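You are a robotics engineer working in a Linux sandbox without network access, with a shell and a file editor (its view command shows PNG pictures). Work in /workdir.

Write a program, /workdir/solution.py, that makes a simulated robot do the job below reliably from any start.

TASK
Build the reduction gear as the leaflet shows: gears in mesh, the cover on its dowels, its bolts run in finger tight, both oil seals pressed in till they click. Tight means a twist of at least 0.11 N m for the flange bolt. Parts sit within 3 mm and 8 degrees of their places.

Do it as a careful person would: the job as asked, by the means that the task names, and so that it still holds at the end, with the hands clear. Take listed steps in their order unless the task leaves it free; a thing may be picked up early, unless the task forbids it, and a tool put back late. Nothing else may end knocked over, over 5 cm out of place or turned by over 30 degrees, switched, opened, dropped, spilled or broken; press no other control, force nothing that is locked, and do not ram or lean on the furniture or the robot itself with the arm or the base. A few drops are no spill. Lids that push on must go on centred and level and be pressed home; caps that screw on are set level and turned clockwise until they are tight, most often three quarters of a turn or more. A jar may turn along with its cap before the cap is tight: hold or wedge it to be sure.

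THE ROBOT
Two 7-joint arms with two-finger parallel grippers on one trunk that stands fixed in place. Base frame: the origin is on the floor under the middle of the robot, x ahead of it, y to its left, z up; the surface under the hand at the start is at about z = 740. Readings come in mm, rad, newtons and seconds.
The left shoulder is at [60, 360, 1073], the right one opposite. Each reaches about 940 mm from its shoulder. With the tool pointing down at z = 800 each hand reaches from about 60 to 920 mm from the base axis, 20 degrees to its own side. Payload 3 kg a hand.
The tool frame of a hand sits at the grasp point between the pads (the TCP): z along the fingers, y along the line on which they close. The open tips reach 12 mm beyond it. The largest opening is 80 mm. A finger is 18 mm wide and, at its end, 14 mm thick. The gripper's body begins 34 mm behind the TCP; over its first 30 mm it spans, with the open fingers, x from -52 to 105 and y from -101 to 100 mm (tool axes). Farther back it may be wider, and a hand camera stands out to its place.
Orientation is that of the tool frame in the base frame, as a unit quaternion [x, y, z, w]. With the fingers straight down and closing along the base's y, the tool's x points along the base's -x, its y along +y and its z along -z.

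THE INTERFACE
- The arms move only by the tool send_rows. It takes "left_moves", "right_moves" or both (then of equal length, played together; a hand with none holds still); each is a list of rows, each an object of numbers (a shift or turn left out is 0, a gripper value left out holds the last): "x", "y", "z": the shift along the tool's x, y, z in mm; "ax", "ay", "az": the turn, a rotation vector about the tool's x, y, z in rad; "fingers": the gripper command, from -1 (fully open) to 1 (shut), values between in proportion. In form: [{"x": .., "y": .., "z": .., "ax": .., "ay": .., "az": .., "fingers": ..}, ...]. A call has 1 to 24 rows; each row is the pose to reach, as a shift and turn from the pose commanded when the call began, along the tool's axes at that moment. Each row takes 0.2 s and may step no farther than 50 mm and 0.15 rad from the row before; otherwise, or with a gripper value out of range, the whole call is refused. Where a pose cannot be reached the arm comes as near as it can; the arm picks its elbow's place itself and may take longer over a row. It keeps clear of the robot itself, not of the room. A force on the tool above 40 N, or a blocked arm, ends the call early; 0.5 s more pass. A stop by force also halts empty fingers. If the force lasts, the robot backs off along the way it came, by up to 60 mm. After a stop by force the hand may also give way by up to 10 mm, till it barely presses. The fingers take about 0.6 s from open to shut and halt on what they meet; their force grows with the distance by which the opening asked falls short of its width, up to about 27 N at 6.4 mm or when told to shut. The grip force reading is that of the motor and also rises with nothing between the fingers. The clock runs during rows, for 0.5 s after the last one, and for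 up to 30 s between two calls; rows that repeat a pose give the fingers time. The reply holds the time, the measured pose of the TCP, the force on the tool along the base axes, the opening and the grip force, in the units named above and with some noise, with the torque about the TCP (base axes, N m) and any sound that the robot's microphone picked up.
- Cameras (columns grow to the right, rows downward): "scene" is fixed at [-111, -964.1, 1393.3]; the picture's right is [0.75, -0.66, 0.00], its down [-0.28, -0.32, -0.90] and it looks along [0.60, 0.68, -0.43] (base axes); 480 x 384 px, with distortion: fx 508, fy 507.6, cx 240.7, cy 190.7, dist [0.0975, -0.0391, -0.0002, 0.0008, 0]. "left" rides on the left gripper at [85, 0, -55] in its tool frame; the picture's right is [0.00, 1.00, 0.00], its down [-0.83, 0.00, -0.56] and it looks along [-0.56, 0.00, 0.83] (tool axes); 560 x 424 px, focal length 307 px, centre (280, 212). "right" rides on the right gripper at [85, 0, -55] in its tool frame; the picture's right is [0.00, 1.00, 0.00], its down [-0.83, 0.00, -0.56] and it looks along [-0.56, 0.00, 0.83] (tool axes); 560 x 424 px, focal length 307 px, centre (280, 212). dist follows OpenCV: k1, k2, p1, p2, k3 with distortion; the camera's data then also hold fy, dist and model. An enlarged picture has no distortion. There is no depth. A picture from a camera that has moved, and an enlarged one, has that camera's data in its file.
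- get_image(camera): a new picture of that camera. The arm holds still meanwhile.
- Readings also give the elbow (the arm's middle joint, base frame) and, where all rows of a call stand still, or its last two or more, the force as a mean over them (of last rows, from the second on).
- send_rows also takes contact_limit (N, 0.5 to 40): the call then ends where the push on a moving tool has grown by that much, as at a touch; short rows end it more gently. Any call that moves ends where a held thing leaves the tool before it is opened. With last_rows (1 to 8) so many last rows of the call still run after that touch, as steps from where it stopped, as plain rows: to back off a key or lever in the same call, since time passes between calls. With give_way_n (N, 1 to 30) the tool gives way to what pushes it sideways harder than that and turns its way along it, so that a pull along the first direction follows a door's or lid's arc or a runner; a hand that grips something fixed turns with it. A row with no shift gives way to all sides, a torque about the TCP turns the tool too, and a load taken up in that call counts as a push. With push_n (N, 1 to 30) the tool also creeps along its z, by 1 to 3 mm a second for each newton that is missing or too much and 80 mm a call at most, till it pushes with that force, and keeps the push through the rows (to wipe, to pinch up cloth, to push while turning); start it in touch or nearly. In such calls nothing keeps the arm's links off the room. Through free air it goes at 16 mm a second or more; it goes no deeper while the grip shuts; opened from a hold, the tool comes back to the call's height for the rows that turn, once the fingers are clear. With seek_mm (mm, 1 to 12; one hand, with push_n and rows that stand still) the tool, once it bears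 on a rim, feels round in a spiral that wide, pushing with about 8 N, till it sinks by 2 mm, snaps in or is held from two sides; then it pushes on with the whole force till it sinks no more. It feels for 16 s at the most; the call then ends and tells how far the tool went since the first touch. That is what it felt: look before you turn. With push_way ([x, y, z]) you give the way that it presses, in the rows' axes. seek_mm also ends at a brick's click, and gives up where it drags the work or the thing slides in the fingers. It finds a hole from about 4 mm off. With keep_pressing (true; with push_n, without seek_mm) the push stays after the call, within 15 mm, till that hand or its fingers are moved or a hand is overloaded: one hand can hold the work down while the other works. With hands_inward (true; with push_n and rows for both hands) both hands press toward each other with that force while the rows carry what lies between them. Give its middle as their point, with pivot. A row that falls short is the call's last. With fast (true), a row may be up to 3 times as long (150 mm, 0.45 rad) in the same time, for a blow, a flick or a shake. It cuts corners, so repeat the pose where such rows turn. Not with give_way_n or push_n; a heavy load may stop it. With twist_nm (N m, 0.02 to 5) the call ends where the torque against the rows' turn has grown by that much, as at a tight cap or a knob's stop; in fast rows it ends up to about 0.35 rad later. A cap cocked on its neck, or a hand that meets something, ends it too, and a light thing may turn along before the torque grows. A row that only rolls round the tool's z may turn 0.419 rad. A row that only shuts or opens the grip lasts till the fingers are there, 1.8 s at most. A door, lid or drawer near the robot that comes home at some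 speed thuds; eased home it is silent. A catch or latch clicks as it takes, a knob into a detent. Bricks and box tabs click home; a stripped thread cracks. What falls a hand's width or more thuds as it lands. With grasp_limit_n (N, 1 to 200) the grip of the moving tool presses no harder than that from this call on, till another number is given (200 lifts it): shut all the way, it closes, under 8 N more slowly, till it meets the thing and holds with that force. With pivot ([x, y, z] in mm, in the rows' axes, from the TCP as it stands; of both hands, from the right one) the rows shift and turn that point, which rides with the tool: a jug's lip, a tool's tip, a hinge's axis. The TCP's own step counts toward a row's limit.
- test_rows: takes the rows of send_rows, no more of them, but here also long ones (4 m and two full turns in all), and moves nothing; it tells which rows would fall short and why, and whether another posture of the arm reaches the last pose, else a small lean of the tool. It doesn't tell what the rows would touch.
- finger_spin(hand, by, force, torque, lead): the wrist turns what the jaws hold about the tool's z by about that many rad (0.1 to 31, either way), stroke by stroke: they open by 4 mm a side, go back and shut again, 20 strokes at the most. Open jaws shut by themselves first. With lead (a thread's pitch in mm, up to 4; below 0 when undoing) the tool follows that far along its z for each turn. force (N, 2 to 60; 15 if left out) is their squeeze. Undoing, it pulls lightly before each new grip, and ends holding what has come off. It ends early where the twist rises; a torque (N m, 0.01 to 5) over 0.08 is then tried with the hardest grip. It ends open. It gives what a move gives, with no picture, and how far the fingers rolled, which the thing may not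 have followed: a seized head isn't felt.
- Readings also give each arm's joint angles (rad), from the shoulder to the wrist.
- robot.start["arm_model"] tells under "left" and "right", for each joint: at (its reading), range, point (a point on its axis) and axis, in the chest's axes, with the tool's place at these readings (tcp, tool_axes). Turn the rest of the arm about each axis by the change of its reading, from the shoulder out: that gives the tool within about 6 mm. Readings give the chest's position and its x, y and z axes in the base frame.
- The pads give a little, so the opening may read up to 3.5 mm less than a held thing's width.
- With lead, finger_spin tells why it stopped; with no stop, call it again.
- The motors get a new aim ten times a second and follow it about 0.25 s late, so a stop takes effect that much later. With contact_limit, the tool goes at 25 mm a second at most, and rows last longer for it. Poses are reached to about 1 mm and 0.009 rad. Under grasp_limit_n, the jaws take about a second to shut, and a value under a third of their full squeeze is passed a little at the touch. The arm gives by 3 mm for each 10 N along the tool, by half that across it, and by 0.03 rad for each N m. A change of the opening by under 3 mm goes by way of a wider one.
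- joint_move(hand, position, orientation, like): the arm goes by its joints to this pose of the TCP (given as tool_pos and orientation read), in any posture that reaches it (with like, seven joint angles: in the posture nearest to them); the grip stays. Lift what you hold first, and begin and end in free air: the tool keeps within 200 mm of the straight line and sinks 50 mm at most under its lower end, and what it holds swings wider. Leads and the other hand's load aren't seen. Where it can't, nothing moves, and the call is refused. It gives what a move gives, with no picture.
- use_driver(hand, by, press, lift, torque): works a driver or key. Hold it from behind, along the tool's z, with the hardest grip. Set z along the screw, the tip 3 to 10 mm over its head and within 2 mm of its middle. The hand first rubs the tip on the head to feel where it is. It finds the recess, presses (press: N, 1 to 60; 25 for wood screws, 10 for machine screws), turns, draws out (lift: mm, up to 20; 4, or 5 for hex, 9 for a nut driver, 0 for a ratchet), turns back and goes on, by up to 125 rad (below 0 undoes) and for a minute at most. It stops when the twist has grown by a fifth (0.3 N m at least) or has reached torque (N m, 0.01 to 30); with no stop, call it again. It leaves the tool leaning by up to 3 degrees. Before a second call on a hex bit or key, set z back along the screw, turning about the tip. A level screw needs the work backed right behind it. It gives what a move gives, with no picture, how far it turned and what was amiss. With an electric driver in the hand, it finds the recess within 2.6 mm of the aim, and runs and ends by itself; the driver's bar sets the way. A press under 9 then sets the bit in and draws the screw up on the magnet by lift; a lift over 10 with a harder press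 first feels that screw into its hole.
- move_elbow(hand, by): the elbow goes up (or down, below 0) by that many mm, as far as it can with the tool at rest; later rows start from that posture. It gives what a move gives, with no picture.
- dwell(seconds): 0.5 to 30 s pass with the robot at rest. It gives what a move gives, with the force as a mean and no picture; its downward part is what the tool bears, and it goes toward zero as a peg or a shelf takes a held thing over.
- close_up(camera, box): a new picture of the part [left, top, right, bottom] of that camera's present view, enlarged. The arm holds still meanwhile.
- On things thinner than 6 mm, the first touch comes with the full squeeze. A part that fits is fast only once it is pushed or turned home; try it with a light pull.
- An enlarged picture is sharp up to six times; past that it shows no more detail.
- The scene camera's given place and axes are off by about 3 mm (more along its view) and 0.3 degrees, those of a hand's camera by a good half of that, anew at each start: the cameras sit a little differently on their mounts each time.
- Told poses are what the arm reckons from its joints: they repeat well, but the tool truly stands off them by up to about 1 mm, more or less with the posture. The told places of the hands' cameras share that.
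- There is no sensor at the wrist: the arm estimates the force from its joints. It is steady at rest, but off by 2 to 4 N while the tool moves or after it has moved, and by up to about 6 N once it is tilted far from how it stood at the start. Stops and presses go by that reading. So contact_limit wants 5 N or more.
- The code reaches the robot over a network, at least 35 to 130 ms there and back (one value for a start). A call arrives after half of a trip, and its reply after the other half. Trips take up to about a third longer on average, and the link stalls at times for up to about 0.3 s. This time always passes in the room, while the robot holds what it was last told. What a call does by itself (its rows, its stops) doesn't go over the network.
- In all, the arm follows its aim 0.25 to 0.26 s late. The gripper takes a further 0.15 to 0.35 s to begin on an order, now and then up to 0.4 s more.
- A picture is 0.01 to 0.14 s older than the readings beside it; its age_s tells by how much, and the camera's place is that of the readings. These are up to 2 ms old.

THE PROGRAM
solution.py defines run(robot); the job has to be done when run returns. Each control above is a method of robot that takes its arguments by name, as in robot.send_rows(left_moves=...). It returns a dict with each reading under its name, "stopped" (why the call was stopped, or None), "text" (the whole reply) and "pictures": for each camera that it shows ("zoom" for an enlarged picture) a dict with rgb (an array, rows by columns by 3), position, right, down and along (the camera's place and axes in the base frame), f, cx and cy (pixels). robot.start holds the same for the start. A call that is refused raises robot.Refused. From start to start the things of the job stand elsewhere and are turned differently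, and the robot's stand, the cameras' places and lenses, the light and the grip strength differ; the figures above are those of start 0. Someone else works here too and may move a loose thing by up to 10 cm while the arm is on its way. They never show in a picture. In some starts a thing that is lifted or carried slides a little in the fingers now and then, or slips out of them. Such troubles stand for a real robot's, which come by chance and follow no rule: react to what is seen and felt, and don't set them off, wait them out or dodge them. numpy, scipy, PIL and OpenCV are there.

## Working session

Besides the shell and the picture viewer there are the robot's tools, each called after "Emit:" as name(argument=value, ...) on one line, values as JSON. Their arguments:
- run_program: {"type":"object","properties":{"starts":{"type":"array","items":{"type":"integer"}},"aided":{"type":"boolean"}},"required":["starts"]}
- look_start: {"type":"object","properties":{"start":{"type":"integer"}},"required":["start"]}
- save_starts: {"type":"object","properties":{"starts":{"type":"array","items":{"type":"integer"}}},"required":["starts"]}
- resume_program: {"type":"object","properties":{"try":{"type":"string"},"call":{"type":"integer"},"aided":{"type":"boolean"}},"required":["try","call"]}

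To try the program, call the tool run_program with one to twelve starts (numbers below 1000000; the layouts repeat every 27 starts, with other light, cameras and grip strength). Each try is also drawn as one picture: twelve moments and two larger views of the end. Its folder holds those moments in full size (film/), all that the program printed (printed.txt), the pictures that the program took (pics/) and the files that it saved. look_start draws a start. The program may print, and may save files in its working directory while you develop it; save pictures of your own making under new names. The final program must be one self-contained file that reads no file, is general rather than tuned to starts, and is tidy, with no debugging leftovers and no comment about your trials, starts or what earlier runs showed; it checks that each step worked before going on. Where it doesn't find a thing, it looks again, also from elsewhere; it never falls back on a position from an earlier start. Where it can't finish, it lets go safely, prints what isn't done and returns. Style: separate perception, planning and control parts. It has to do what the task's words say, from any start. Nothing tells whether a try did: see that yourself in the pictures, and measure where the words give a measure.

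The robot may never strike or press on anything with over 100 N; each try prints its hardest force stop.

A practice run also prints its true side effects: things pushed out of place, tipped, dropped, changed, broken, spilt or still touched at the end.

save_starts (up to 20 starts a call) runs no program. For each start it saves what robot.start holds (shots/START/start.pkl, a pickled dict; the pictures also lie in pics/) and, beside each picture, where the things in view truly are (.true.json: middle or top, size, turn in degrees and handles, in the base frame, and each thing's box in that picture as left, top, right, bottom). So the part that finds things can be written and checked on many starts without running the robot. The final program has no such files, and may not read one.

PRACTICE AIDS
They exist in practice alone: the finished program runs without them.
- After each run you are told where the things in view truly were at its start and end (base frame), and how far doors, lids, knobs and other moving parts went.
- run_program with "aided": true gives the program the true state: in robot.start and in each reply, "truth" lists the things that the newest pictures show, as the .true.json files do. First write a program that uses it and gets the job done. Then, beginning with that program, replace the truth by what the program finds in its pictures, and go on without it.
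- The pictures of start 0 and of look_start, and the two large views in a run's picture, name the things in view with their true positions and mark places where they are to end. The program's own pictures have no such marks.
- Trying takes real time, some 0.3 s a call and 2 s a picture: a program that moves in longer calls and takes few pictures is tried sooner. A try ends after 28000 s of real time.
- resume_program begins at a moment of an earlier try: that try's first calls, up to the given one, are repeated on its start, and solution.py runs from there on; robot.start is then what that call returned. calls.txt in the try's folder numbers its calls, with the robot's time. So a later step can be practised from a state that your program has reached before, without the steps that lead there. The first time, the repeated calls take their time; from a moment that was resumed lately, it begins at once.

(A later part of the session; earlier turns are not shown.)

```bash
cd /workdir; python dev/b2.py 035_start57 14
```

```text
== lower middle bearing 4
 plan left bearing strain 22.2 lean 15 pick -12 place -12
 61 lower err [ 0.1 -0.1 2.0] F [ 0.7 -1.6 -1.3]
 62 lower err [ 0.2 -0.1 2.0] F [-1. -0.4 1.8]
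 65 lower err [ 0.4 -0.4 2.7] F [ 0.2 -0.8 0.8]
== lower output bearing 3
 plan left bearing strain 26.1 lean 22 pick 12 place -40
 89 lower err [-0.1 0.0 1.5] F [ 0.5 -0.2 -0.2]
 v0093_8 seated bearing 0.81 [ -0 -38 -5] yaw -52 tilt [-0 0]
== lower input bearing 7
 plan left bearing strain 24.7 lean 15 pick -0 place 44
DROPPED bearing row 8 of 11 from [635.4 199.0 739.7] near [789.3 37.7 807.6]
 v0107_10 seated bearing 0.17 [ 0 38 -8] yaw 0 tilt [ 0 -0]
 search0121 left guesses 2 1 s [773. 52. 769.] | [ 853. -214. 798.]
 v0125_13 stray bearing 0.72 [-13 53 -0 ] yaw -5 tilt [-0 -0]
 v0129_15 stray bearing 0.72 [-14 53 -0] yaw -9 tilt [-0 -0]
 plan left bearing strain 24.7 lean 15 pick -9 place 44
== left dowel 3
 plan right dowel strain 27.6 lean 26 pick -15 place 40
 164 lower err [-0.1 -0.1 7.4] F [ 0.3 0.5 -0.7]
 v0168_23 seated dowel 0.47 [ -0 71 -13] yaw 52 tilt [ 0 -0 ]
== lower gear 9
 plan left gear strain 45.5 lean 38 pick 115 place 33
 [243 send_rows t=353.7] heard: thud
DROPPED gear row 8 of 23 from [629.0 425.9 739.8] near [682.9 263.7 890.2]
 search0257 left guesses 3 1 s [659. 288. 748.] | [671. 294. 748.] | [673. 296. 748.]
 v0261_37 stray gear 0.80 [-114 298 -23 ] yaw 9 tilt [-0 0]
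 v0265_39 stray gear 0.79 [-114 298 -24] yaw -114 tilt [0 0]
 plan left gear strain 44.6 lean 38 pick 93 place 33
 v0272_41 held gear 0.8 moved [ 1.5 -0.1 -5.6] turned [ 0.1 -0.1 -1.2] gap 54.7
 v0280_43 seated gear 0.74 [ -0 -38 8] yaw 5 tilt [-0 -0]
== upper gear 6
upper gear: the gear is not where it was
 search0297 left guesses 4 1 s [789. 378. 748.] | [785. 378. 748.] | [791. 374. 748.] | [785. 362. 748.]
 v0301_45 stray gear 0.70 [ -2. 380 -24] yaw -2 tilt [ 0 -0. ]
 v0305_47 stray gear 0.70 [ -2 380 -24] yaw 108 tilt [ 0 -0]
 plan left gear strain 25.0 lean 22 pick -3 place -48
 v0312_49 held gear 0.7 moved [-0.0 -0.1 -6.2] turned [-0.1 -1.1 0.1] gap 54.7
== cover 8
 plan right cover strain 35.2 lean 26 pick -45 place -42
 [353 send_rows t=534.5] heard: thud
DROPPED cover row 3 of 15 from [ 869.7 -264.1 741.3] near [ 854.2 -211.3 949.5 ]
 search0365 right guesses 5 3 s [ 845. -212. 776.] | [ 837. -212. 776.] | [ 839. -218. 776.] | [ 807. -234. 776.] | [ 805. -214. 776.]
 v0369_58 stray cover 0.77 [ 52 -219 -22] yaw 1 tilt [-0. -0]
 v0373_60 stray cover 0.76 [ 52 -219 -23] yaw 1 tilt [-0 -0]
 plan right cover strain 35.2 lean 26 pick -40 place -42
 v0381_62 held cover 0.6 moved [-0.2 -0.0 1.0] turned [ 0.3 0.0 -0.0] gap 27.7
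== right bolt 16
 plan right bolt strain 37.8 lean 10 pick -31 place 4
 [400 send_rows t=626.7] heard: thud
DROPPED bolt row 9 of 16 from [ 740.1 -431.1 744.1] near [ 778.9 -169.7 914.6 ]
 search0412 right guesses 6 2 s [ 763. -302. 749.] | [769. -44. 825.] | [ 763. -296. 749.] | [ 761. -290. 749.] | [ 765. -304. 749.] | [ 741. -382. 82
 v0416_66 stray bolt 0.19 [ -51 -447 59] yaw 13 tilt [-9 50 ]
 v0420_67 stray bolt 0.34 [ -30 -362 -9] yaw -4 tilt [-1 56]
 v0424_68 stray bolt 0.34 [ -5 -28 5] yaw 28 tilt [ 6 -9]
 search0435 left guesses 0 3 s
 search0446 right guesses 9 6 s [833. -12. 773.] | [ 761. -306. 749.] | [ 763. -298. 749.] | [ 763. -296. 749.] | [ 765. -304. 749.] | [789. 120. 749.
 v0450_69 stray bolt 0.29 [50 -5 -4 ] yaw -6 tilt [-8 19]
 v0454_70 stray bolt 0.29 [ -41 -255 -25] yaw 35 tilt [ 19 -50]
 v0458_71 stray bolt 0.27 [ 53. 124 -9] yaw 88 tilt [-57 1]
 v0462_72 stray bolt 0.22 [143 -72 -26] yaw 26 tilt [ 8 37]
 search0473 left guesses 1 6 s [787. 130. 763.]
   ... FAILED right bolt a bolt is nowhere to be seen
== near bolt 12
 search0488 left guesses 0 3 s
 search0499 right guesses 5 4 s [767. -32. 825.] | [ 763. -302. 749.] | [ 761. -296. 749.] | [ 761. -288. 749.] | [ 765. -304. 749.]
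 v0503_74 stray bolt 0.30 [ -6 -34 9] yaw 18 tilt [ 6 -6]
 v0507_75 stray bolt 0.36 [ -30 -360 -9] yaw -0 tilt [ 1 57]
 search0518 left guesses 1 1 s [785. 118. 749.]
 v0522_76 stray bolt 0.24 [-26 127 18] yaw 95 tilt [49 -7]
 search0533 right guesses 9 2 s [831. -10. 773.] | [ 761. -306. 749.] | [ 761. -296. 749.] | [ 763. -298. 749.] | [ 763. -304. 749.] | [937. -74. 769.
 v0537_77 stray bolt 0.21 [ 53 30 -11] yaw 5 tilt [ 5 -56]
 v0541_79 stray bolt 0.31 [ -38 -257 -14] yaw 36 tilt [ 18 -52]
 v0545_80 stray bolt 0.25 [ 146 -106 -18] yaw 16 tilt [-2 54]
 v0549_81 stray bolt 0.20 [ -9 108 22] yaw 175 tilt [44 11]
FAILED near bolt a bolt is nowhere to be seen
== far bolt 12
 search0561 left guesses 0 3 s
 search0572 right guesses 5 3 s [769. -30. 825.] | [ 763. -302. 749.] | [ 763. -296. 749.] | [ 761. -288. 749.] | [ 765. -304. 749.]
 v0576_82 stray bolt 0.30 [-12 -33 3] yaw 13 tilt [10 -5]
 v0580_83 stray bolt 0.35 [ -29 -361 -8] yaw 0 tilt [ 0 57]
 search0591 left guesses 1 2 s [783. 118. 749.]
 v0595_84 stray bolt 0.24 [-28 128 20] yaw 97 tilt [48 -8 ]
 search0606 right guesses 9 4 s [ 759. -308. 749.] | [833. -12. 773.] | [ 763. -298. 749.] | [ 763. -298. 749.] | [ 763. -304. 749.] | [937. -72. 769.
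 v0610_85 stray bolt 0.34 [ -42 -253 -24 ] yaw 33 tilt [ 20 -51]
 v0614_86 stray bolt 0.20 [53 31 -7] yaw 7 tilt [ 7 -56]
 v0618_88 stray bolt 0.21 [149 -37 -18 ] yaw 37 tilt [ -5 -55]
 v0622_89 stray bolt 0.27 [ 53 124 -9] yaw 88 tilt [-57 1 ]
FAILED far bolt a bolt is nowhere to be seen
== output seal 10
 plan right seal strain 23.2 lean 15 pick 0 place 52
 [631 send_rows t=1527.7] heard: thud
DROPPED seal row 5 of 13 from [ 706.2 -176.6 740.3] near [ 748.6 -106.8 891.2 ]
 search0643 right guesses 5 1 s [ 785. -232. 745.] | [ 783. -234. 745.] | [ 789. -240. 745.] | [ 789. -234. 745.] | [ 789. -234. 745.]
 v0647_91 stray seal 0.67 [ -6 -233 -24 ] yaw -5 tilt [ 0 -0]
 v0651_93 stray seal 0.66 [ -5 -233 -23] yaw -4 tilt [ 0 -0]
 plan right seal strain 23.2 lean 15 pick 8 place 52
 668 lower err [-0.3 0.4 2.8] F [0.9 1.1 0.2]
 [669 send_rows t=1589.7] heard: snap
 670 move right z 103.9 err [-0.2 -0.2 -5.7] F [ 0.8 0.2 -0.4] gap 16.2 j [ 0.4 1.0 -0.0 0.9 -0.1 1.0 -2.1] {}
== input seal 12
 plan right seal strain 23.3 lean 15 pick -18 place 40
 [681 send_rows t=1608.1] heard: thud
DROPPED seal row 4 of 21 from [ 596.1 -337.7 740.3] near [ 633.0 -266.1 890.7 ]
 search0693 right guesses 3 3 s [ 615. -300. 745.] | [ 613. -300. 745.] | [783. -34. 835.]
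 v0697_98 stray seal 0.72 [-175 -298 -24] yaw -3 tilt [ 0 -0]
 v0701_100 stray seal 0.71 [-175 -298 -24] yaw -7 tilt [ 0 -0]
 plan right seal strain 23.3 lean 15 pick -14 place 40
 719 lower err [0.3 0.0 3.2] F [ 1.3 -0.1 0.2]
 [720 send_rows t=1673.9] heard: snap
 721 move left z 103.3 err [-0.6 0.6 -6.5] F [ 1.3 -0.3 -1.3] gap 15.7 j [ 0.6 1.1 -0.4 0.9 0.3 1.0 -2.3 ] {}
Not done: sleeve, upper middle bearing, upper output bearing, upper input bearing, right bolt, near bolt, far bolt.
END call 725 t 1683.1 wall 2829
```

```bash
cd /workdir; cat dev/mk.py; python dev/mk.py 035_start57/v0416_66a 035_start57/v0416_66 035_start57/v0454_70a 035_start57/v0454_70 035_start57/v0420_67a 035_start57/v0420_67
```

```text
import sys
sys.path.insert(0,'/workdir/dev')
from PIL import Image
import numpy as np, cv2
def sheet(ims,out,W=1900):
    rows=[[]];w=0
    for i in ims:
        if w+i.shape[1]>W and rows[-1]: rows.append([]);w=0
        rows[-1].append(i);w+=i.shape[1]
    H=[max(i.shape[0] for i in r) for r in rows];M=np.zeros((sum(H),max(sum(i.shape[1] for i in r) for r in rows),3),np.uint8);y=0
    for r,h in zip(rows,H):
        x=0
        for i in r: M[y:y+i.shape[0],x:x+i.shape[1]]=i;x+=i.shape[1]
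        y+=h
    Image.fromarray(M).save(out)
ims=[]
for a in sys.argv[1:]:
    im=np.array(Image.open('/workdir/runs/'+a+'.jpg').convert('RGB'));cv2.putText(im,a,(3,13),0,0.45,(255,255,0),1);ims.append(im)
sheet(ims,'/workdir/dev/a.png',1700)
```

View /workdir/dev/a.png

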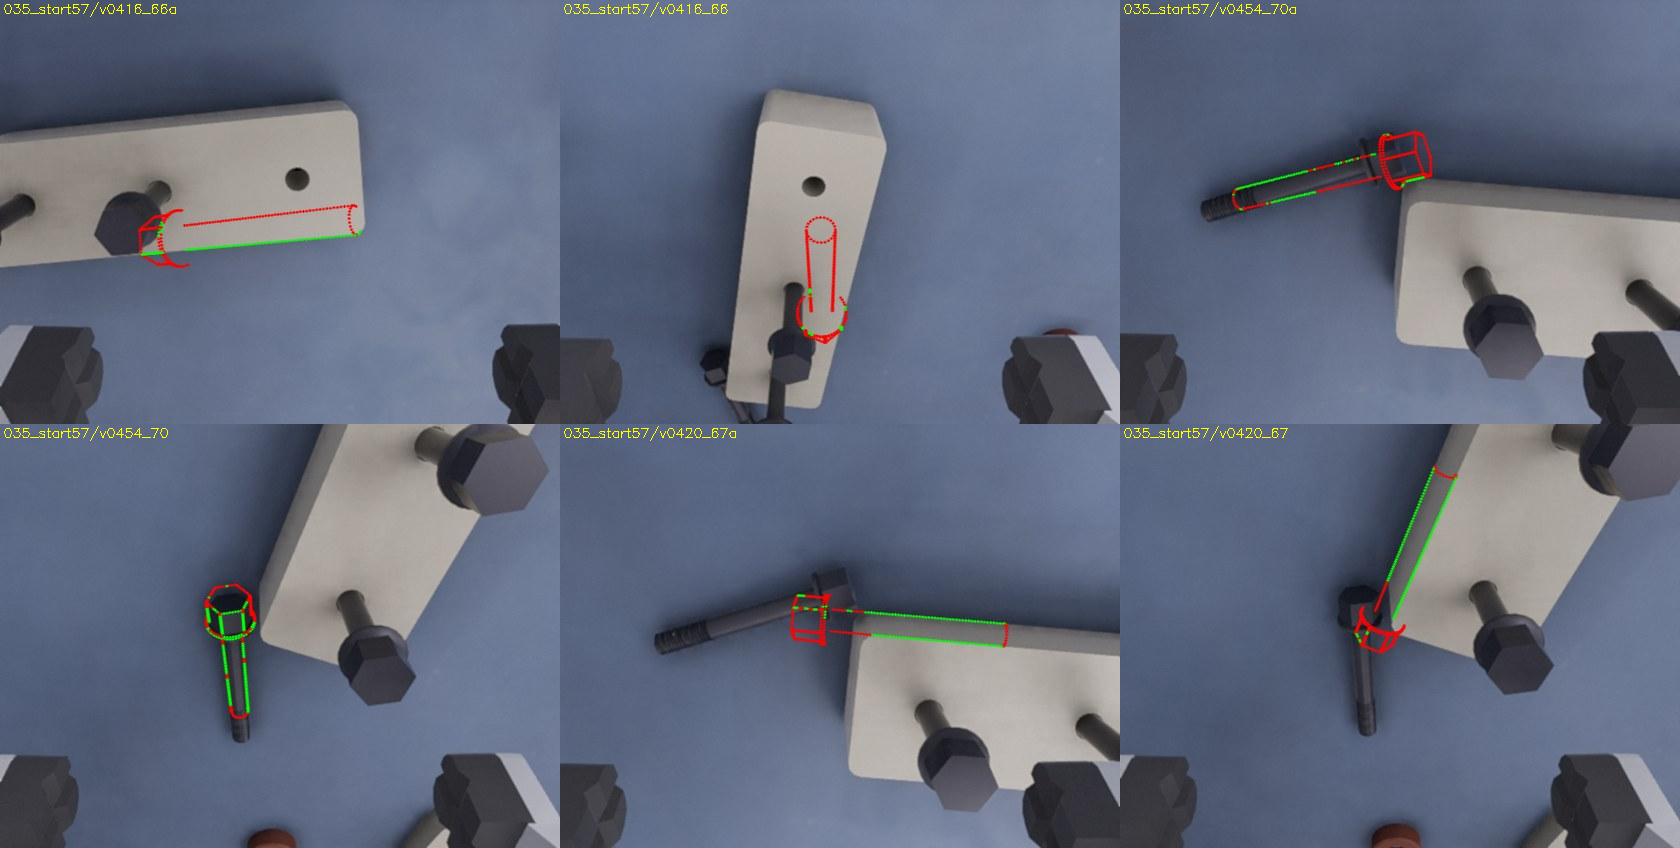

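```bash
cd /workdir; python dev/b2.py 035_start59 30 "upper gear" bolt; python dev/b2.py 035_start61 22 bolt;  python dev/b2.py 035_start62 22 cover
```

```text
== upper gear 6
upper gear: the gear is not where it was
 search0309 left guesses 2 3 s [963. 398. 748.] | [963. 392. 748.]
 v0313_47 stray gear 0.68 [174 399 -23] yaw -2 tilt [-0 0]
 plan_step NONE 23 s
 plan_step NONE 18 s
FAILED upper gear no arm can bring the gear to its place
== right bolt 11
 plan right bolt strain 37.8 lean 10 pick -14 place 4
 [369 send_rows t=667.7] heard: thud
DROPPED bolt row 11 of 14 from [ 689.8 -342.4 744.3] near [788.6 -81.2 914.5]
 search0386 right guesses 4 4 s [763. -26. 824.] | [ 791. -132. 749.] | [ 779. -100. 759.] | [ 815. -100. 759.]
 v0390_60 stray bolt 0.30 [ -98 -359 43] yaw 14 tilt [-14 55]
 v0394_61 stray bolt 0.28 [-43 -38 2] yaw 4 tilt [ 0 21]
 v0398_62 stray bolt 0.24 [ -53 -125 -16] yaw 73 tilt [56 -3]
 v0402_63 stray bolt 0.68 [ -1 -96 -6] yaw 39 tilt [-0 -1]
 v0406_64 stray bolt 0.65 [ -1 -95 -6] yaw 100 tilt [-0 -2]
 plan right bolt strain 37.8 lean 10 pick 10 place 4
 v0421_67 seated bolt 0.72 [ -0 -82 0] yaw 93 tilt [ 0 -0]
== near bolt 7
 plan right bolt strain 38.1 lean 10 pick -14 place 16
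DROPPED bolt row 2 of 19 from [ 703.2 -388.3 744.2] near [ 710.3 -332.5 915.1]
 search0444 right guesses 0 4 s
 v0448_69 stray bolt 0.50 [ -87 -386 -19] yaw 15 tilt [ 0 -1]
 v0452_70 stray bolt 0.51 [ -87 -387 -19] yaw 73 tilt [ 0 -1]
 plan right bolt strain 39.9 lean 10 pick -76 place 16
 v0467_73 seated bolt 0.69 [-37 30 0 ] yaw 166 tilt [ 0 -0 ]
== far bolt 41
 plan right bolt strain 52.4 lean 28 pick -74 place 12
 [478 send_rows t=1007.3] heard: thud
DROPPED bolt row 6 of 16 from [ 675.8 -296.2 744.5] near [ 751.6 -133.2 938.3]
 search0492 right guesses 5 2 s [ 745. -130. 749.] | [ 745. -138. 749.] | [ 751. -122. 759.] | [ 753. -122. 759.] | [ 759. -112. 759.]
 v0496_75 stray bolt 0.20 [ -85 -320 -11] yaw 16 tilt [-16 54]
 v0500_76 stray bolt 0.59 [ -52 -162 -19] yaw 7 tilt [21 51]
 v0504_77 stray bolt 0.57 [ -52 -162 -20] yaw 4 tilt [21 51]
 plan right bolt strain 37.9 lean -86 pick -112 place -72 DETOUR to [ 800.4 -258.2 743.6 ]
 v0518_78 stray bolt 0.55 [ 10 -258 -20] yaw 18 tilt [-16 54]
 plan right bolt strain 31.0 lean -40 pick -73 place -152
 520 lower err [0.5 0.0 1.9] F [ 0.9 -2.7 1.3]
far bolt: the fingers met something beside the bolt
 search0532 right guesses 5 1 s [ 785. -216. 749.] | [ 785. -216. 749.] | [ 787. -218. 749.] | [ 787. -218. 749.] | [ 783. -214. 749.]
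 v0536_80 stray bolt 0.54 [ 10 -257 -20] yaw 18 tilt [-16 54]
 v0540_82 stray bolt 0.53 [ 10 -258 -18] yaw 18 tilt [-16 54]
 plan right bolt strain 30.4 lean -86 pick -73 place -73 DETOUR to [ 800.1 -258.3 743.6 ]
 v0554_84 stray bolt 0.55 [ 9 -258 -19] yaw 18 tilt [-16 54]
 plan right bolt strain 33.3 lean -40 pick -73 place -152
 556 lower err [ 0.0 -0.1 1.4] F [-1.4 -0.4 2.8]
 557 lower err [1.1 0.2 3.9] F [-0.9 0.1 -0.9]
far bolt: the fingers met something beside the bolt
 search0569 right guesses 5 3 s [ 783. -216. 749.] | [ 783. -218. 749.] | [ 785. -218. 749.] | [ 785. -220. 749.] | [ 783. -216. 749.]
 v0573_86 stray bolt 0.55 [ 9 -258 -18] yaw 18 tilt [-16 54 ]
 v0577_88 stray bolt 0.54 [ 9 -258 -19] yaw 18 tilt [-16 54]
 plan right bolt strain 30.4 lean -86 pick -73 place -73 DETOUR to [ 800.1 -258.3 743.6 ]
 v0591_90 stray bolt 0.55 [ 9 -258 -19] yaw 18 tilt [-16 54]
 plan right bolt strain 34.7 lean -40 pick -73 place -152
 594 lower err [1.0 0.1 2.7] F [-2.2 -5.5 10.9]
far bolt: the fingers met something beside the bolt
 search0606 right guesses 5 3 s [ 783. -216. 749.] | [ 783. -216. 749.] | [ 785. -218. 749.] | [ 785. -220. 749.] | [ 783. -216. 749.]
   ... FAILED far bolt the bolt could not be fitted
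== right bolt 28
 plan right bolt strain 38.2 lean 10 pick -41 place 4
 [485 send_rows t=852.3] heard: thud
DROPPED bolt row 7 of 14 from [ 762.5 -335.8 744.3] near [ 780.3 -158.4 916.5]
 search0497 right guesses 6 2 s [763. -24. 825.] | [ 835. -246. 749.] | [ 821. -226. 749.] | [ 831. -238. 749.] | [ 833. -236. 749.] | [ 821. -230. 74
 v0501_75 stray bolt 0.13 [ -61 -328 13] yaw 78 tilt [ 55 -11]
 v0505_76 stray bolt 0.26 [-42 -39 3] yaw -0 tilt [ 1 21]
 v0509_77 stray bolt 0.61 [ 13 -217 -19] yaw 59 tilt [ 49 -28]
 plan_step 41 s
 v0513_79 stray bolt 0.63 [ 13 -217 -19] yaw 59 tilt [ 49 -28]
 plan_step 21 s
 SHOVE right bolt strain 16.3 by [-16.1 27.6 0. ] from [ 848.0 -276.0 754.8]
 plan_step 28 s
 v0523_81 stray bolt 0.26 [ 2 -215 -15] yaw 68 tilt [ 54 -16]
right bolt: the bolt is gone
 search0535 right guesses 5 2 s [763. -24. 825.] | [ 843. -240. 749.] | [ 837. -230. 749.] | [ 841. -230. 749.] | [ 821. -216. 749.]
 v0539_83 stray bolt 0.63 [ 15 -211 -19] yaw 63 tilt [ 51 -24]
 v0543_85 stray bolt 0.65 [ 15 -211 -18] yaw 62 tilt [ 51 -24]
 plan right bolt strain 78.5 lean 94 pick -25 place -125 DETOUR to [675.1 -61.5 743.6 ]
 v0558_87 stray bolt 0.69 [-114 -60 -20 ] yaw 84 tilt [-32 -46]
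 plan left bolt strain 35.0 lean -40 pick 55 place 128
 v0575_91 seated bolt 0.42 [ -0 -81 5] yaw 128 tilt [ 0 -0]
right bolt: the bolt is not in its seat
   ...  v0609_96 held bolt 0.6 moved [-0.5 0.0 1.8] turned [ 1.0 -3.0 -1.2] gap 12.0
== near bolt 11
 plan right bolt strain 38.4 lean 10 pick 19 place 16
 [628 send_rows t=1367.4] heard: thud
DROPPED bolt row 5 of 14 from [ 781.7 -241.3 744.3] near [ 766.5 -105.6 916.0]
 search0640 right guesses 5 2 s [ 709. -146. 761.] | [ 707. -136. 749.] | [ 709. -136. 749.] | [ 725. -142. 749.] | [ 705. -136. 749.]
 v0644_100 stray bolt 0.24 [ 2 -283 12] yaw -21 tilt [10 56]
 v0648_101 stray bolt 0.54 [ -38 -163 -20] yaw 51 tilt [-45 33]
 v0652_103 stray bolt 0.57 [ -38 -163 -20] yaw 57 tilt [-45 33 ]
 plan right bolt strain 60.9 lean 5 pick -126 place -126 DETOUR to [ 638.0 -155.6 743.6 ]
 v0667_105 stray bolt 0.66 [-153 -159 -20] yaw 62 tilt [-48 30]
 plan right bolt strain 22.0 lean -40 pick -32 place -96
 v0683_109 seated bolt 0.76 [-37 29 0 ] yaw 35 tilt [0 0]
== far bolt 10
 plan right bolt strain 50.7 lean 28 pick 19 place 12
DROPPED bolt row 9 of 15 from [ 771.8 -288.5 744.7] near [818.1 -27.6 920.2]
 search0706 right guesses 3 1 s [ 903. -146. 749.] | [ 899. -140. 749.] | [ 901. -144. 749.]
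 v0710_111 stray bolt 0.29 [ 8 -252 10] yaw -9 tilt [-10 -56]
 v0714_113 stray bolt 0.68 [ 94 -100 -19] yaw 23 tilt [ 23 -52]
 v0718_115 stray bolt 0.68 [ 94 -100 -19 ] yaw 23 tilt [ 23 -52]
 SHOVE right bolt strain 23.5 by [-6.5 14.5 0. ] from [ 907.7 -186.7 757.0]
 plan_step NONE 5 s
 plan_step NONE 3 s
FAILED far bolt no arm can bring the bolt to its place
== cover 17
 plan right cover strain 34.6 lean 26 pick -23 place -42
DROPPED cover row 9 of 14 from [ 882.9 -244.3 740.8] near [800.3 -28.7 948.3]
 search0361 right guesses 2 1 s [ 961. -108. 776.] | [ 971. -120. 776.]
 v0365_60 stray cover 0.06 [ 78 -230 3] yaw -76 tilt [20 7]
 v0369_61 stray cover 0.10 [ 165 -110 -6] yaw -20 tilt [ 12 -12 ]
 v0373_62 stray cover 0.10 [ 166 -110 -6] yaw -19 tilt [ 11 -13]
 search0384 left guesses 2 3 s [ 971. -152. 776.] | [931. -98. 776.]
 v0388_63 stray cover 0.13 [ 184 -145 -7] yaw 95 tilt [-7 17]
 v0392_64 stray cover 0.09 [ 138 -112 -48] yaw 145 tilt [21 -6]
 search0403 right guesses 3 3 s [ 963. -126. 776.] | [ 957. -146. 776.] | [ 919. -130. 776.]
 v0407_65 stray cover 0.10 [ 169 -108 -11] yaw -18 tilt [ 9 -14]
 v0411_66 stray cover 0.08 [ 171 -117 -30] yaw -20 tilt [ 14 -14]
 v0415_67 stray cover 0.11 [ 121 -142 2] yaw -113 tilt [ 15 -12 ]
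 search0426 left guesses 2 1 s [ 973. -100. 776.] | [935. -76. 796.]
 v0430_68 stray cover 0.09 [ 176 -106 -26] yaw -43 tilt [22 -0]
 v0434_69 stray cover 0.08 [158 -49 3] yaw -116 tilt [ -0 -12]
FAILED cover a cover is nowhere to be seen
```

```bash
cd /workdir; python dev/mk.py 035_start62/v0369_61a 035_start62/v0369_61 035_start61/v0718_115a 035_start61/v0575_91 035_start59/v0313_47a 035_start59/v0591_90a; python dev/b2.py 035_start61 32 "right bolt" | tail -9; python dev/b2.py 035_start58 12 bolt gear cover;  python dev/b2.py 035_start60 12 bolt gear cover
```

```text
 plan left bolt strain 35.0 lean -40 pick 55 place 128
 v0575_91 seated bolt 0.42 [ -0 -81 5] yaw 128 tilt [ 0 -0]
right bolt: the bolt is not in its seat
 search0589 left guesses 1 2 s [789. -90. 825.]
 v0593_93 stray bolt 0.07 [-125 -69 -24. ] yaw 31 tilt [ 18 -48]
 v0597_94 stray bolt 0.54 [ -0 -82 0] yaw 7 tilt [0 0]
 v0602_95 stray bolt 0.48 [ 1 -78 -0] yaw 8 tilt [-2 -3]
 plan right bolt strain 38.3 lean 10 pick 38 place 4
 v0609_96 held bolt 0.6 moved [-0.5 0.0 1.8] turned [ 1.0 -3.0 -1.2] gap 12.0
== lower gear 11
 plan left gear strain 41.5 lean 38 pick 42 place 33
DROPPED gear row 9 of 22 from [875.3 443.6 739.9] near [832.3 212.9 887.2]
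 search0255 left guesses 2 2 s [853. 274. 748.] | [853. 268. 748.]
 v0259_34 stray gear 0.67 [ 58 271 -15] yaw -4 tilt [17 5]
 v0263_35 stray gear 0.71 [ 58 271 -16. ] yaw -86 tilt [17 5]
 plan left gear strain 42.0 lean 22 pick 24 place 25 DETOUR to [835. 405. 740.]
 plan left gear strain 41.5 lean 38 pick 38 place 33
 277 lower err [ 1.4 -0.5 8.7] F [0.1 1.7 0.1]
lower gear: the fingers met something beside the gear
 search0289 left guesses 0 1 s
 plan left gear strain 41.9 lean 38 pick 51 place 33
== upper gear 25
 plan left gear strain 30.5 lean 22 pick 51 place -38
DROPPED gear row 7 of 19 from [835.5 405.1 739.9] near [816.1 231.4 878.7]
 search0330 left guesses 3 1 s [907. 252. 748.] | [907. 248. 748.] | [813. 320. 762.]
 v0334_42 stray gear 0.51 [118 251 -21 ] yaw 2 tilt [-0 0 ]
 v0338_44 stray gear 0.54 [118 251 -21] yaw -80 tilt [-0 0]
 plan left gear strain 27.5 lean 32 pick 2 place -33
 v0345_46 held gear 0.5 moved [-0.3 0.1 2.6] turned [ 0.1 -0.0 0.1 ] gap 54.7
 355 lower err [0.1 0.3 4.4 ] F [-0.3 0.8 3.8]
 357 move left z 72.5 err [-0.8 0.1 -6. ] F [-0.6 0.8 -0.9] gap 23.8 j [ 0.2 1.1 0.3 1.0 -0.2 0.7 -3.5] {}
upper gear: the gear stays too high
 search0370 left guesses 1 1 s [809. 10. 771.]
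 v0374_50 stray gear 0.60 [ 0 0 26] yaw -116 tilt [0 0]
   ...  v0440_61 seated gear 0.60 [ 0 0 25] yaw 63 tilt [ 0 -0]
== cover 8
 plan right cover strain 28.2 lean 26 pick 41 place 54
 [473 send_rows t=834.5] heard: thud
DROPPED cover row 5 of 14 from [ 847.4 -238.5 741.2] near [ 821.4 -132.3 944.0]
 search0485 right guesses 5 2 s [ 847. -208. 776.] | [ 833. -128. 776.] | [ 831. -190. 776.] | [ 803. -208. 776.] | [ 803. -198. 776.]
 v0489_68 stray cover 0.78 [ 45 -190 -16] yaw -10 tilt [ 0 -3]
 v0493_69 stray cover 0.79 [ 45 -190 -16] yaw -10 tilt [ 0 -3]
 plan right cover strain 28.2 lean 26 pick 44 place 54
 v0508_72 seated cover 0.74 [-0 -0 2 ] yaw -0 tilt [-0 -0 ]
== right bolt 17
 plan right bolt strain 38.0 lean 10 pick -36 place 4
 [519 send_rows t=925.3] heard: thud
DROPPED bolt row 7 of 14 from [ 692.8 -361.5 744.4] near [ 760.1 -165.2 916.2]
 search0531 right guesses 6 3 s [ 709. -158. 749.] | [767. -44. 825.] | [ 707. -154. 749.] | [ 711. -164. 749.] | [ 703. -150. 749.] | [ 699. -316. 82
 v0535_74 stray bolt 0.24 [-134 -376 12] yaw 85 tilt [56 -5]
 v0539_75 stray bolt 0.60 [ -62 -202 -20] yaw 21 tilt [-18 53]
 v0543_77 stray bolt 0.61 [ -62 -202 -20] yaw 21 tilt [-18 53]
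 plan right bolt strain 29.2 lean -86 pick -71 place -51 DETOUR to [ 722.1 -206.9 743.6 ]
 v0557_79 stray bolt 0.65 [ -68 -207 -21] yaw 35 tilt [-35 44]
 plan right bolt strain 19.7 lean -40 pick -51 place -76
 569 lower err [ 1.0 0.1 15.0] F [-2.2 0.5 3.9]
 570 lower err [ 0.5 -0.2 15.0] F [-2.5 -0.1 3.8]
   ... right bolt: the bolt is not in its seat
== near bolt 23
 plan right bolt strain 38.5 lean 10 pick -36 place 16
DROPPED bolt row 10 of 17 from [ 698.3 -313.7 744.5] near [740.2 -52.9 916.1]
 search0618 right guesses 4 3 s [ 659. -112. 749.] | [ 665. -106. 749.] | [ 685. -108. 749.] | [ 679. -112. 749.]
 v0622_88 stray bolt 0.18 [ -69 -276 -25] yaw -7 tilt [ -6 -56]
 v0626_89 stray bolt 0.17 [ -74 -108. -9] yaw 109 tilt [-55 -7]
 v0630_90 stray bolt 0.64 [-64 -97 -7 ] yaw -102 tilt [-55 -13 ]
 v0635_91 stray bolt 0.65 [-63 -98 -9. ] yaw -100 tilt [-55 -13]
 plan left bolt strain 37.1 lean -76 pick 14 place 54 DETOUR to [675.7 -61.9 743.6 ]
 v0649_92 stray bolt 0.72 [-114 -60 -19] yaw 0 tilt [-34 -45]
 plan left bolt strain 26.8 lean -40 pick 53 place 92
 652 lower err [0.5 0.2 1.9] F [ 0.1 -0.5 2.2]
near bolt: the fingers met something beside the bolt
   ...  v0709_103 seated bolt 0.68 [-37 29 -0. ] yaw 41 tilt [0 0]
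== far bolt 19
 plan right bolt strain 50.8 lean 28 pick -36 place 12
 [721 send_rows t=1520.0] heard: thud
DROPPED bolt row 6 of 16 from [ 702.8 -265.9 744.3] near [ 766.9 -112.1 938.4]
 search0733 right guesses 4 3 s [ 729. -126. 749.] | [ 729. -120. 759.] | [ 729. -126. 749.] | [ 731. -116. 759.]
 v0737_105 stray bolt 0.24 [ -68 -300 -15] yaw 6 tilt [ 9 52]
 v0741_106 stray bolt 0.62 [ -59 -168 -19] yaw 4 tilt [ 1 55]
 v0745_107 stray bolt 0.62 [ -59 -168 -19] yaw 58 tilt [ 1 55]
 plan right bolt strain 31.2 lean -76 pick -92 place -52 DETOUR to [ 721.6 -207.3 743.6 ]
 v0759_108 stray bolt 0.66 [ -68 -208 -19] yaw 40 tilt [-35 44]
 plan right bolt strain 40.9 lean -40 pick -51 place -156
 v0777_112 seated bolt 0.45 [36 29 6 ] yaw -52 tilt [0 0]
 780 lower err [-0.0 0.5 2.7] F [-0.5 -0.4 0.8]
   ...  v0821_118 seated bolt 0.68 [37 29 0 ] yaw 21 tilt [0 0]
== lower gear 5
lower gear: the gear is not where it was
 search0241 left guesses 1 1 s [873. 476. 748.]
 v0245_37 stray gear 0.67 [ 83 477 -23] yaw -2 tilt [-0 0]
 v0249_39 stray gear 0.69 [ 83 477 -23] yaw 66 tilt [0 0]
 plan left gear strain 42.6 lean 38 pick 11 place 33
== upper gear 7
 plan left gear strain 25.8 lean 22 pick 66 place -43
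 [276 send_rows t=435.5] heard: thud
DROPPED gear row 5 of 20 from [625.0 388.9 740.2] near [669.0 285.3 878.2]
 search0290 left guesses 3 2 s [653. 318. 748.] | [653. 318. 748.] | [661. 322. 748.]
 v0294_45 stray gear 0.69 [-136 320 -23] yaw -8 tilt [0 0 ]
 v0298_47 stray gear 0.77 [-136 319 -23] yaw -146 tilt [0 0]
 plan left gear strain 25.3 lean 22 pick 47 place -43
== cover 9
 plan right cover strain 34.5 lean 26 pick -34 place -42
DROPPED cover row 8 of 14 from [ 843.3 -257.9 741.2] near [800.8 -58.0 948.6]
 search0358 right guesses 5 3 s [ 839. -174. 776.] | [ 823. -128. 776.] | [ 831. -148. 776.] | [ 807. -142. 776.] | [ 809. -154. 776.]
 v0362_58 stray cover 0.11 [ 47 -272 -4] yaw -37 tilt [-6 14]
 v0366_59 stray cover 0.20 [ 32 -160 -12] yaw 173 tilt [ 8 -12]
 v0370_60 stray cover 0.77 [ 39 -125 -9 ] yaw -8 tilt [ 7 -9]
 v0374_61 stray cover 0.75 [ 38 -125 -9] yaw -8 tilt [ 7 -9]
 plan right cover strain 27.3 lean 26 pick 46 place 54
 v0389_64 seated cover 0.75 [-0 -0 1] yaw -0 tilt [0 0]
== right bolt 8
 plan right bolt strain 38.0 lean 10 pick -40 place 4
 [400 send_rows t=717.1] heard: thud
DROPPED bolt row 8 of 16 from [ 718.2 -409.4 744.2] near [ 765.4 -191.1 915.6]
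 search0412 right guesses 6 6 s [767. -44. 825.] | [ 769. -176. 749.] | [ 769. -174. 749.] | [ 769. -182. 749.] | [ 729. -364. 823.] | [ 767. -180. 74
 v0416_66 stray bolt 0.27 [ -46 -373 9] yaw -9 tilt [ -9 -56 ]
 v0420_67 stray bolt 0.44 [ -7 -28 1] yaw 27 tilt [ 6 -9]
 plan_step NONE 78 s
 plan right bolt strain 38.1 lean 10 pick -40 place 4
== near bolt 19
 plan_step NONE 99 s
 plan right bolt strain 38.5 lean 10 pick -40 place 16
 [448 send_rows t=885.3] heard: thud
DROPPED bolt row 3 of 16 from [ 734.3 -314.4 744.4] near [ 739.0 -225.5 915.9]
 search0460 right guesses 10 2 s [ 821. -184. 749.] | [ 737. -212. 749.] | [ 805. -190. 749.] | [ 797. -196. 749.] | [ 739. -212. 749.] | [ 801. -194.
 v0464_73 stray bolt 0.37 [ -7 -28 -6 ] yaw 20 tilt [ 7 -10]
 v0468_74 stray bolt 0.20 [ -32 -300 -12] yaw 44 tilt [ -3 -23]
 v0472_75 stray bolt 0.29 [ -6 -224 -22] yaw -29 tilt [32 46]
 v0476_77 stray bolt 0.61 [ -56 -256 -19] yaw 9 tilt [ 9 56]
 v0480_79 stray bolt 0.59 [ -12 -232 -20] yaw -28 tilt [30 48]
 v0484_81 stray bolt 0.61 [ -56 -256 -19] yaw -8 tilt [ 9 56]
 plan right bolt strain 58.1 lean -76 pick -99 place -79 DETOUR to [ 661.3 -304.2 743.6 ]
   ...  v0534_92 seated bolt 0.65 [-37 29 0 ] yaw 18 tilt [ 0 -0]
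== far bolt 13
 v0541_93 stray bolt 0.62 [ 5 -260 -21] yaw 12 tilt [-7 56 ]
 plan right bolt strain 42.5 lean -40 pick -82 place -156
 543 lower err [0.8 1. 2.5] F [-0.2 -0.9 6.1]
far bolt: the fingers met something beside the bolt
 search0555 right guesses 5 3 s [ 785. -210. 749.] | [ 785. -216. 749.] | [ 785. -212. 749.] | [ 785. -218. 749.] | [843. 158. 749.]
 v0559_95 stray bolt 0.65 [ 5 -260 -19] yaw 166 tilt [-7 56]
 v0563_97 stray bolt 0.64 [ 5 -260 -19] yaw 6 tilt [-7 56]
 plan right bolt strain 31.4 lean -86 pick -82 place -82 DETOUR to [ 794.6 -304.5 743.6 ]
 v0577_99 stray bolt 0.61 [ 6 -304 -20] yaw 11 tilt [-7 56]
 plan right bolt strain 42.0 lean -40 pick -82 place -156
 597 lower err [-0.4 0.0 2.7] F [1.5 0.4 0.4]
 599 move left z 107.3 err [-0.0 -0.0 -6.6] F [-1. -1.6 -0.4] gap 5.1 j [ 0.3 1.1 0.1 0.9 -0.1 0.8 -3.0] {}
   ...  v0602_104 seated bolt 0.72 [37 29 0] yaw -59 tilt [0 0]
```

View /workdir/dev/a.png

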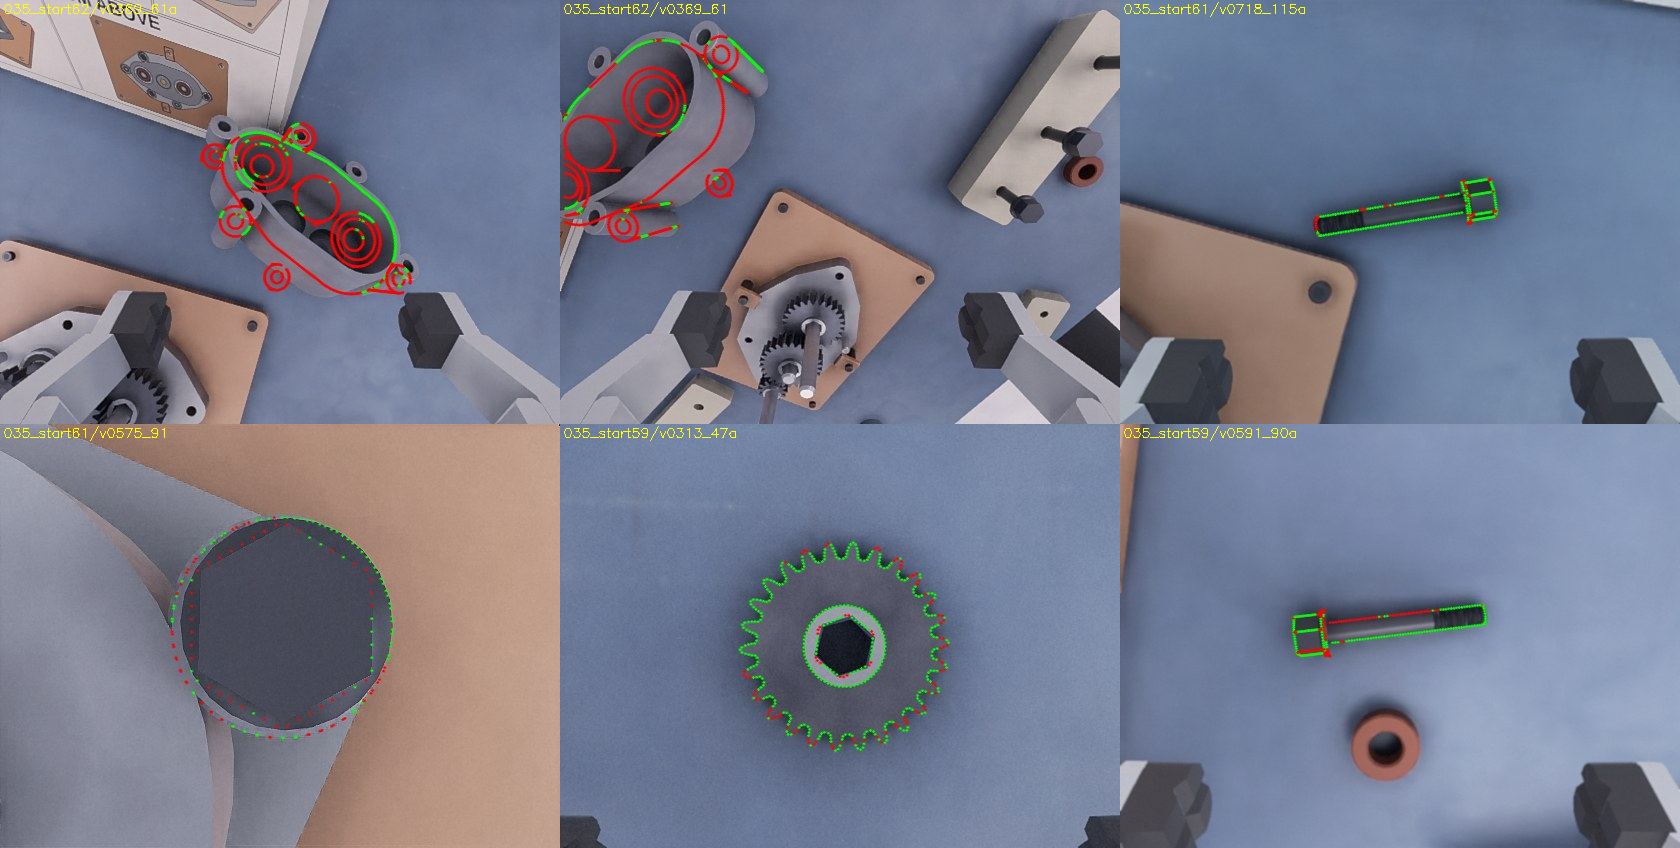

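```bash
cd /workdir; for f in runs/02[4-9]_*/log.txt runs/03*/log.txt; do echo -n "$(basename $(dirname $f)) "; awk '/is not where it was/{getline a; getline b; sub(/.*: the /,""); sub(/ is not.*/,""); printf "[%s] ", $0}' $f; echo; done | awk 'NF>1' | head -50; ls runs/035_start59; cat runs/035_start59/printed.txt | tail -5
```

```text
027_start28 [bearing] 
027_start34 [seal] 
033_start37 [sleeve] 
033_start41 [gear] 
033_start42 [gear] 
035_start57 [gear] 
035_start59 [output shaft] [gear] 
035_start60 [gear] 
calls.txt
fail08.state
fail17.state
film
film.png
log.txt
pics
printed.txt
s00.state
s01.state
s02.state
s03.state
s04.state
s05.state
s06.state
s07.state
s08.state
s15.state
s16.state
s17.state
s19.state
search0115.state
search0115_0.pkl
search0115_1.pkl
search0115_2.pkl
search0115_3.pkl
search0115_4.pkl
search0221.state
search0221_0.pkl
search0221_1.pkl
search0221_2.pkl
search0221_3.pkl
search0221_4.pkl
search0269.state
search0269_0.pkl
search0269_1.pkl
search0269_2.pkl
search0269_3.pkl
search0269_4.pkl
search0309.state
search0309_0.pkl
search0309_1.pkl
search0309_2.pkl
search0309_3.pkl
search0309_4.pkl
search0335.state
search0335_0.pkl
search0335_1.pkl
search0335_2.pkl
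search0335_3.pkl
search0335_4.pkl
search0386.state
search0386_0.pkl
search0386_1.pkl
search0386_2.pkl
search0386_3.pkl
search0386_4.pkl
search0444.state
search0444_0.pkl
search0444_1.pkl
search0444_2.pkl
search0444_3.pkl
search0444_4.pkl
search0492.state
search0492_0.pkl
search0492_1.pkl
search0492_2.pkl
search0492_3.pkl
search0492_4.pkl
search0532.state
search0532_0.pkl
search0532_1.pkl
search0532_2.pkl
search0532_3.pkl
search0532_4.pkl
search0569.state
search0569_0.pkl
search0569_1.pkl
search0569_2.pkl
search0569_3.pkl
search0569_4.pkl
search0606.state
search0606_0.pkl
search0606_1.pkl
search0606_2.pkl
search0606_3.pkl
search0606_4.pkl
search0643.state
search0643_0.pkl
search0643_1.pkl
search0643_2.pkl
search0643_3.pkl
search0643_4.pkl
search0673.state
search0673_0.pkl
search0673_1.pkl
search0673_2.pkl
search0673_3.pkl
search0673_4.pkl
solution.py
v0044_0.jpg
v0044_0.pkl
v0048_1.jpg
v0048_1.pkl
v0056_2.jpg
v0056_2.pkl
v0057_3.jpg
v0057_3.pkl
v0065_4.jpg
v0065_4.pkl
v0070_5.jpg
v0070_5.pkl
v0078_6.jpg
v0078_6.pkl
v0079_7.jpg
v0079_7.pkl
v0086_8.jpg
v0086_8.pkl
v0091_9.jpg
v0091_9.pkl
v0100_10.jpg
v0100_10.pkl
v0102_11.jpg
v0102_11.pkl
v0105_12.jpg
v0105_12.pkl
v0119_13.jpg
v0119_13.pkl
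v0119_13a.jpg
v0119_13a.pkl
v0119_14.jpg
v0119_14.pkl
v0123_15.jpg
v0123_15.pkl
v0123_15a.jpg
v0123_15a.pkl
v0123_16.jpg
v0123_16.pkl
v0130_17.jpg
v0130_17.pkl
v0131_18.jpg
v0131_18.pkl
v0138_19.jpg
v0138_19.pkl
v0144_20.jpg
v0144_20.pkl
v0153_21.jpg
v0153_21.pkl
v0154_22.jpg
v0154_22.pkl
v0161_23.jpg
v0161_23.pkl
v0166_24.jpg
v0166_24.pkl
v0175_25.jpg
v0175_25.pkl
v0176_26.jpg
v0176_26.pkl
v0183_27.jpg
v0183_27.pkl
v0189_28.jpg
v0189_28.pkl
v0196_29.jpg
v0196_29.pkl
v0197_30.jpg
v0197_30.pkl
v0204_31.jpg
v0204_31.pkl
v0209_32.jpg
v0209_32.pkl
v0225_33.jpg
v0225_33.pkl
v0225_33a.jpg
v0225_33a.pkl
v0229_34.jpg
v0229_34.pkl
v0229_34a.jpg
v0229_34a.pkl
v0236_35.jpg
v0236_35.pkl
v0237_36.jpg
v0237_36.pkl
v0244_37.jpg
v0244_37.pkl
v0249_38.jpg
v0249_38.pkl
v0273_39.jpg
v0273_39.pkl
v0273_39a.jpg
v0273_39a.pkl
v0273_40.jpg
v0273_40.pkl
v0277_41.jpg
v0277_41.pkl
v0277_41a.jpg
v0277_41a.pkl
v0277_42.jpg
v0277_42.pkl
v0284_43.jpg
v0284_43.pkl
v0285_44.jpg
v0285_44.pkl
v0292_45.jpg
v0292_45.pkl
v0297_46.jpg
v0297_46.pkl
v0313_47.jpg
v0313_47.pkl
v0313_47a.jpg
v0313_47a.pkl
v0313_48.jpg
v0313_48.pkl
v0317_49.jpg
v0317_49.pkl
v0335_50.jpg
v0335_50.pkl
v0339_51.jpg
v0339_51.pkl
v0339_51a.jpg
v0339_51a.pkl
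v0343_52.jpg
v0343_52.pkl
v0343_52a.jpg
v0343_52a.pkl
v0350_53.jpg
v0350_53.pkl
v0351_54.jpg
v0351_54.pkl
v0358_55.jpg
v0358_55.pkl
v0363_56.jpg
v0363_56.pkl
v0372_57.jpg
v0372_57.pkl
v0374_58.jpg
v0374_58.pkl
v0376_59.jpg
v0376_59.pkl
v0390_60.jpg
v0390_60.pkl
v0390_60a.jpg
v0390_60a.pkl
v0394_61.jpg
v0394_61.pkl
v0394_61a.jpg
v0394_61a.pkl
v0398_62.jpg
v0398_62.pkl
v0398_62a.jpg
v0398_62a.pkl
v0402_63.jpg
v0402_63.pkl
v0402_63a.jpg
v0402_63a.pkl
v0406_64.jpg
v0406_64.pkl
v0406_64a.jpg
v0406_64a.pkl
v0413_65.jpg
v0413_65.pkl
v0414_66.jpg
v0414_66.pkl
v0421_67.jpg
v0421_67.pkl
v0426_68.jpg
v0426_68.pkl
v0448_69.jpg
v0448_69.pkl
v0448_69a.jpg
v0448_69a.pkl
v0452_70.jpg
v0452_70.pkl
v0452_70a.jpg
v0452_70a.pkl
v0459_71.jpg
v0459_71.pkl
v0460_72.jpg
v0460_72.pkl
v0467_73.jpg
v0467_73.pkl
v0472_74.jpg
v0472_74.pkl
v0496_75.jpg
v0496_75.pkl
v0496_75a.jpg
v0496_75a.pkl
v0500_76.jpg
v0500_76.pkl
v0500_76a.jpg
v0500_76a.pkl
v0504_77.jpg
v0504_77.pkl
v0504_77a.jpg
v0504_77a.pkl
v0518_78.jpg
v0518_78.pkl
v0518_78a.jpg
v0518_78a.pkl
v0518_79.jpg
v0518_79.pkl
v0536_80.jpg
v0536_80.pkl
v0536_80a.jpg
v0536_80a.pkl
v0536_81.jpg
v0536_81.pkl
v0540_82.jpg
v0540_82.pkl
v0540_82a.jpg
v0540_82a.pkl
v0540_83.jpg
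v0540_83.pkl
v0554_84.jpg
v0554_84.pkl
v0554_84a.jpg
v0554_84a.pkl
v0554_85.jpg
v0554_85.pkl
v0573_86.jpg
v0573_86.pkl
v0573_86a.jpg
v0573_86a.pkl
v0573_87.jpg
v0573_87.pkl
v0577_88.jpg
v0577_88.pkl
v0577_88a.jpg
v0577_88a.pkl
v0577_89.jpg
v0577_89.pkl
v0591_90.jpg
v0591_90.pkl
v0591_90a.jpg
v0591_90a.pkl
v0591_91.jpg
v0591_91.pkl
v0610_92.jpg
v0610_92.pkl
v0610_92a.jpg
v0610_92a.pkl
v0610_93.jpg
v0610_93.pkl
v0614_94.jpg
v0614_94.pkl
v0614_94a.jpg
v0614_94a.pkl
v0614_95.jpg
v0614_95.pkl
v0628_96.jpg
v0628_96.pkl
v0628_96a.jpg
v0628_96a.pkl
v0628_97.jpg
v0628_97.pkl
v0647_98.jpg
v0647_98.pkl
v0647_98a.jpg
v0647_98a.pkl
v0647_99.jpg
v0647_99.pkl
v0650_100.jpg
v0650_100.pkl
v0659_101.jpg
v0659_101.pkl
v0661_102.jpg
v0661_102.pkl
v0663_103.jpg
v0663_103.pkl
v0677_104.jpg
v0677_104.pkl
v0677_104a.jpg
v0677_104a.pkl
v0681_105.jpg
v0681_105.pkl
v0681_105a.jpg
v0681_105a.pkl
v0688_106.jpg
v0688_106.pkl
v0689_107.jpg
v0689_107.pkl
```

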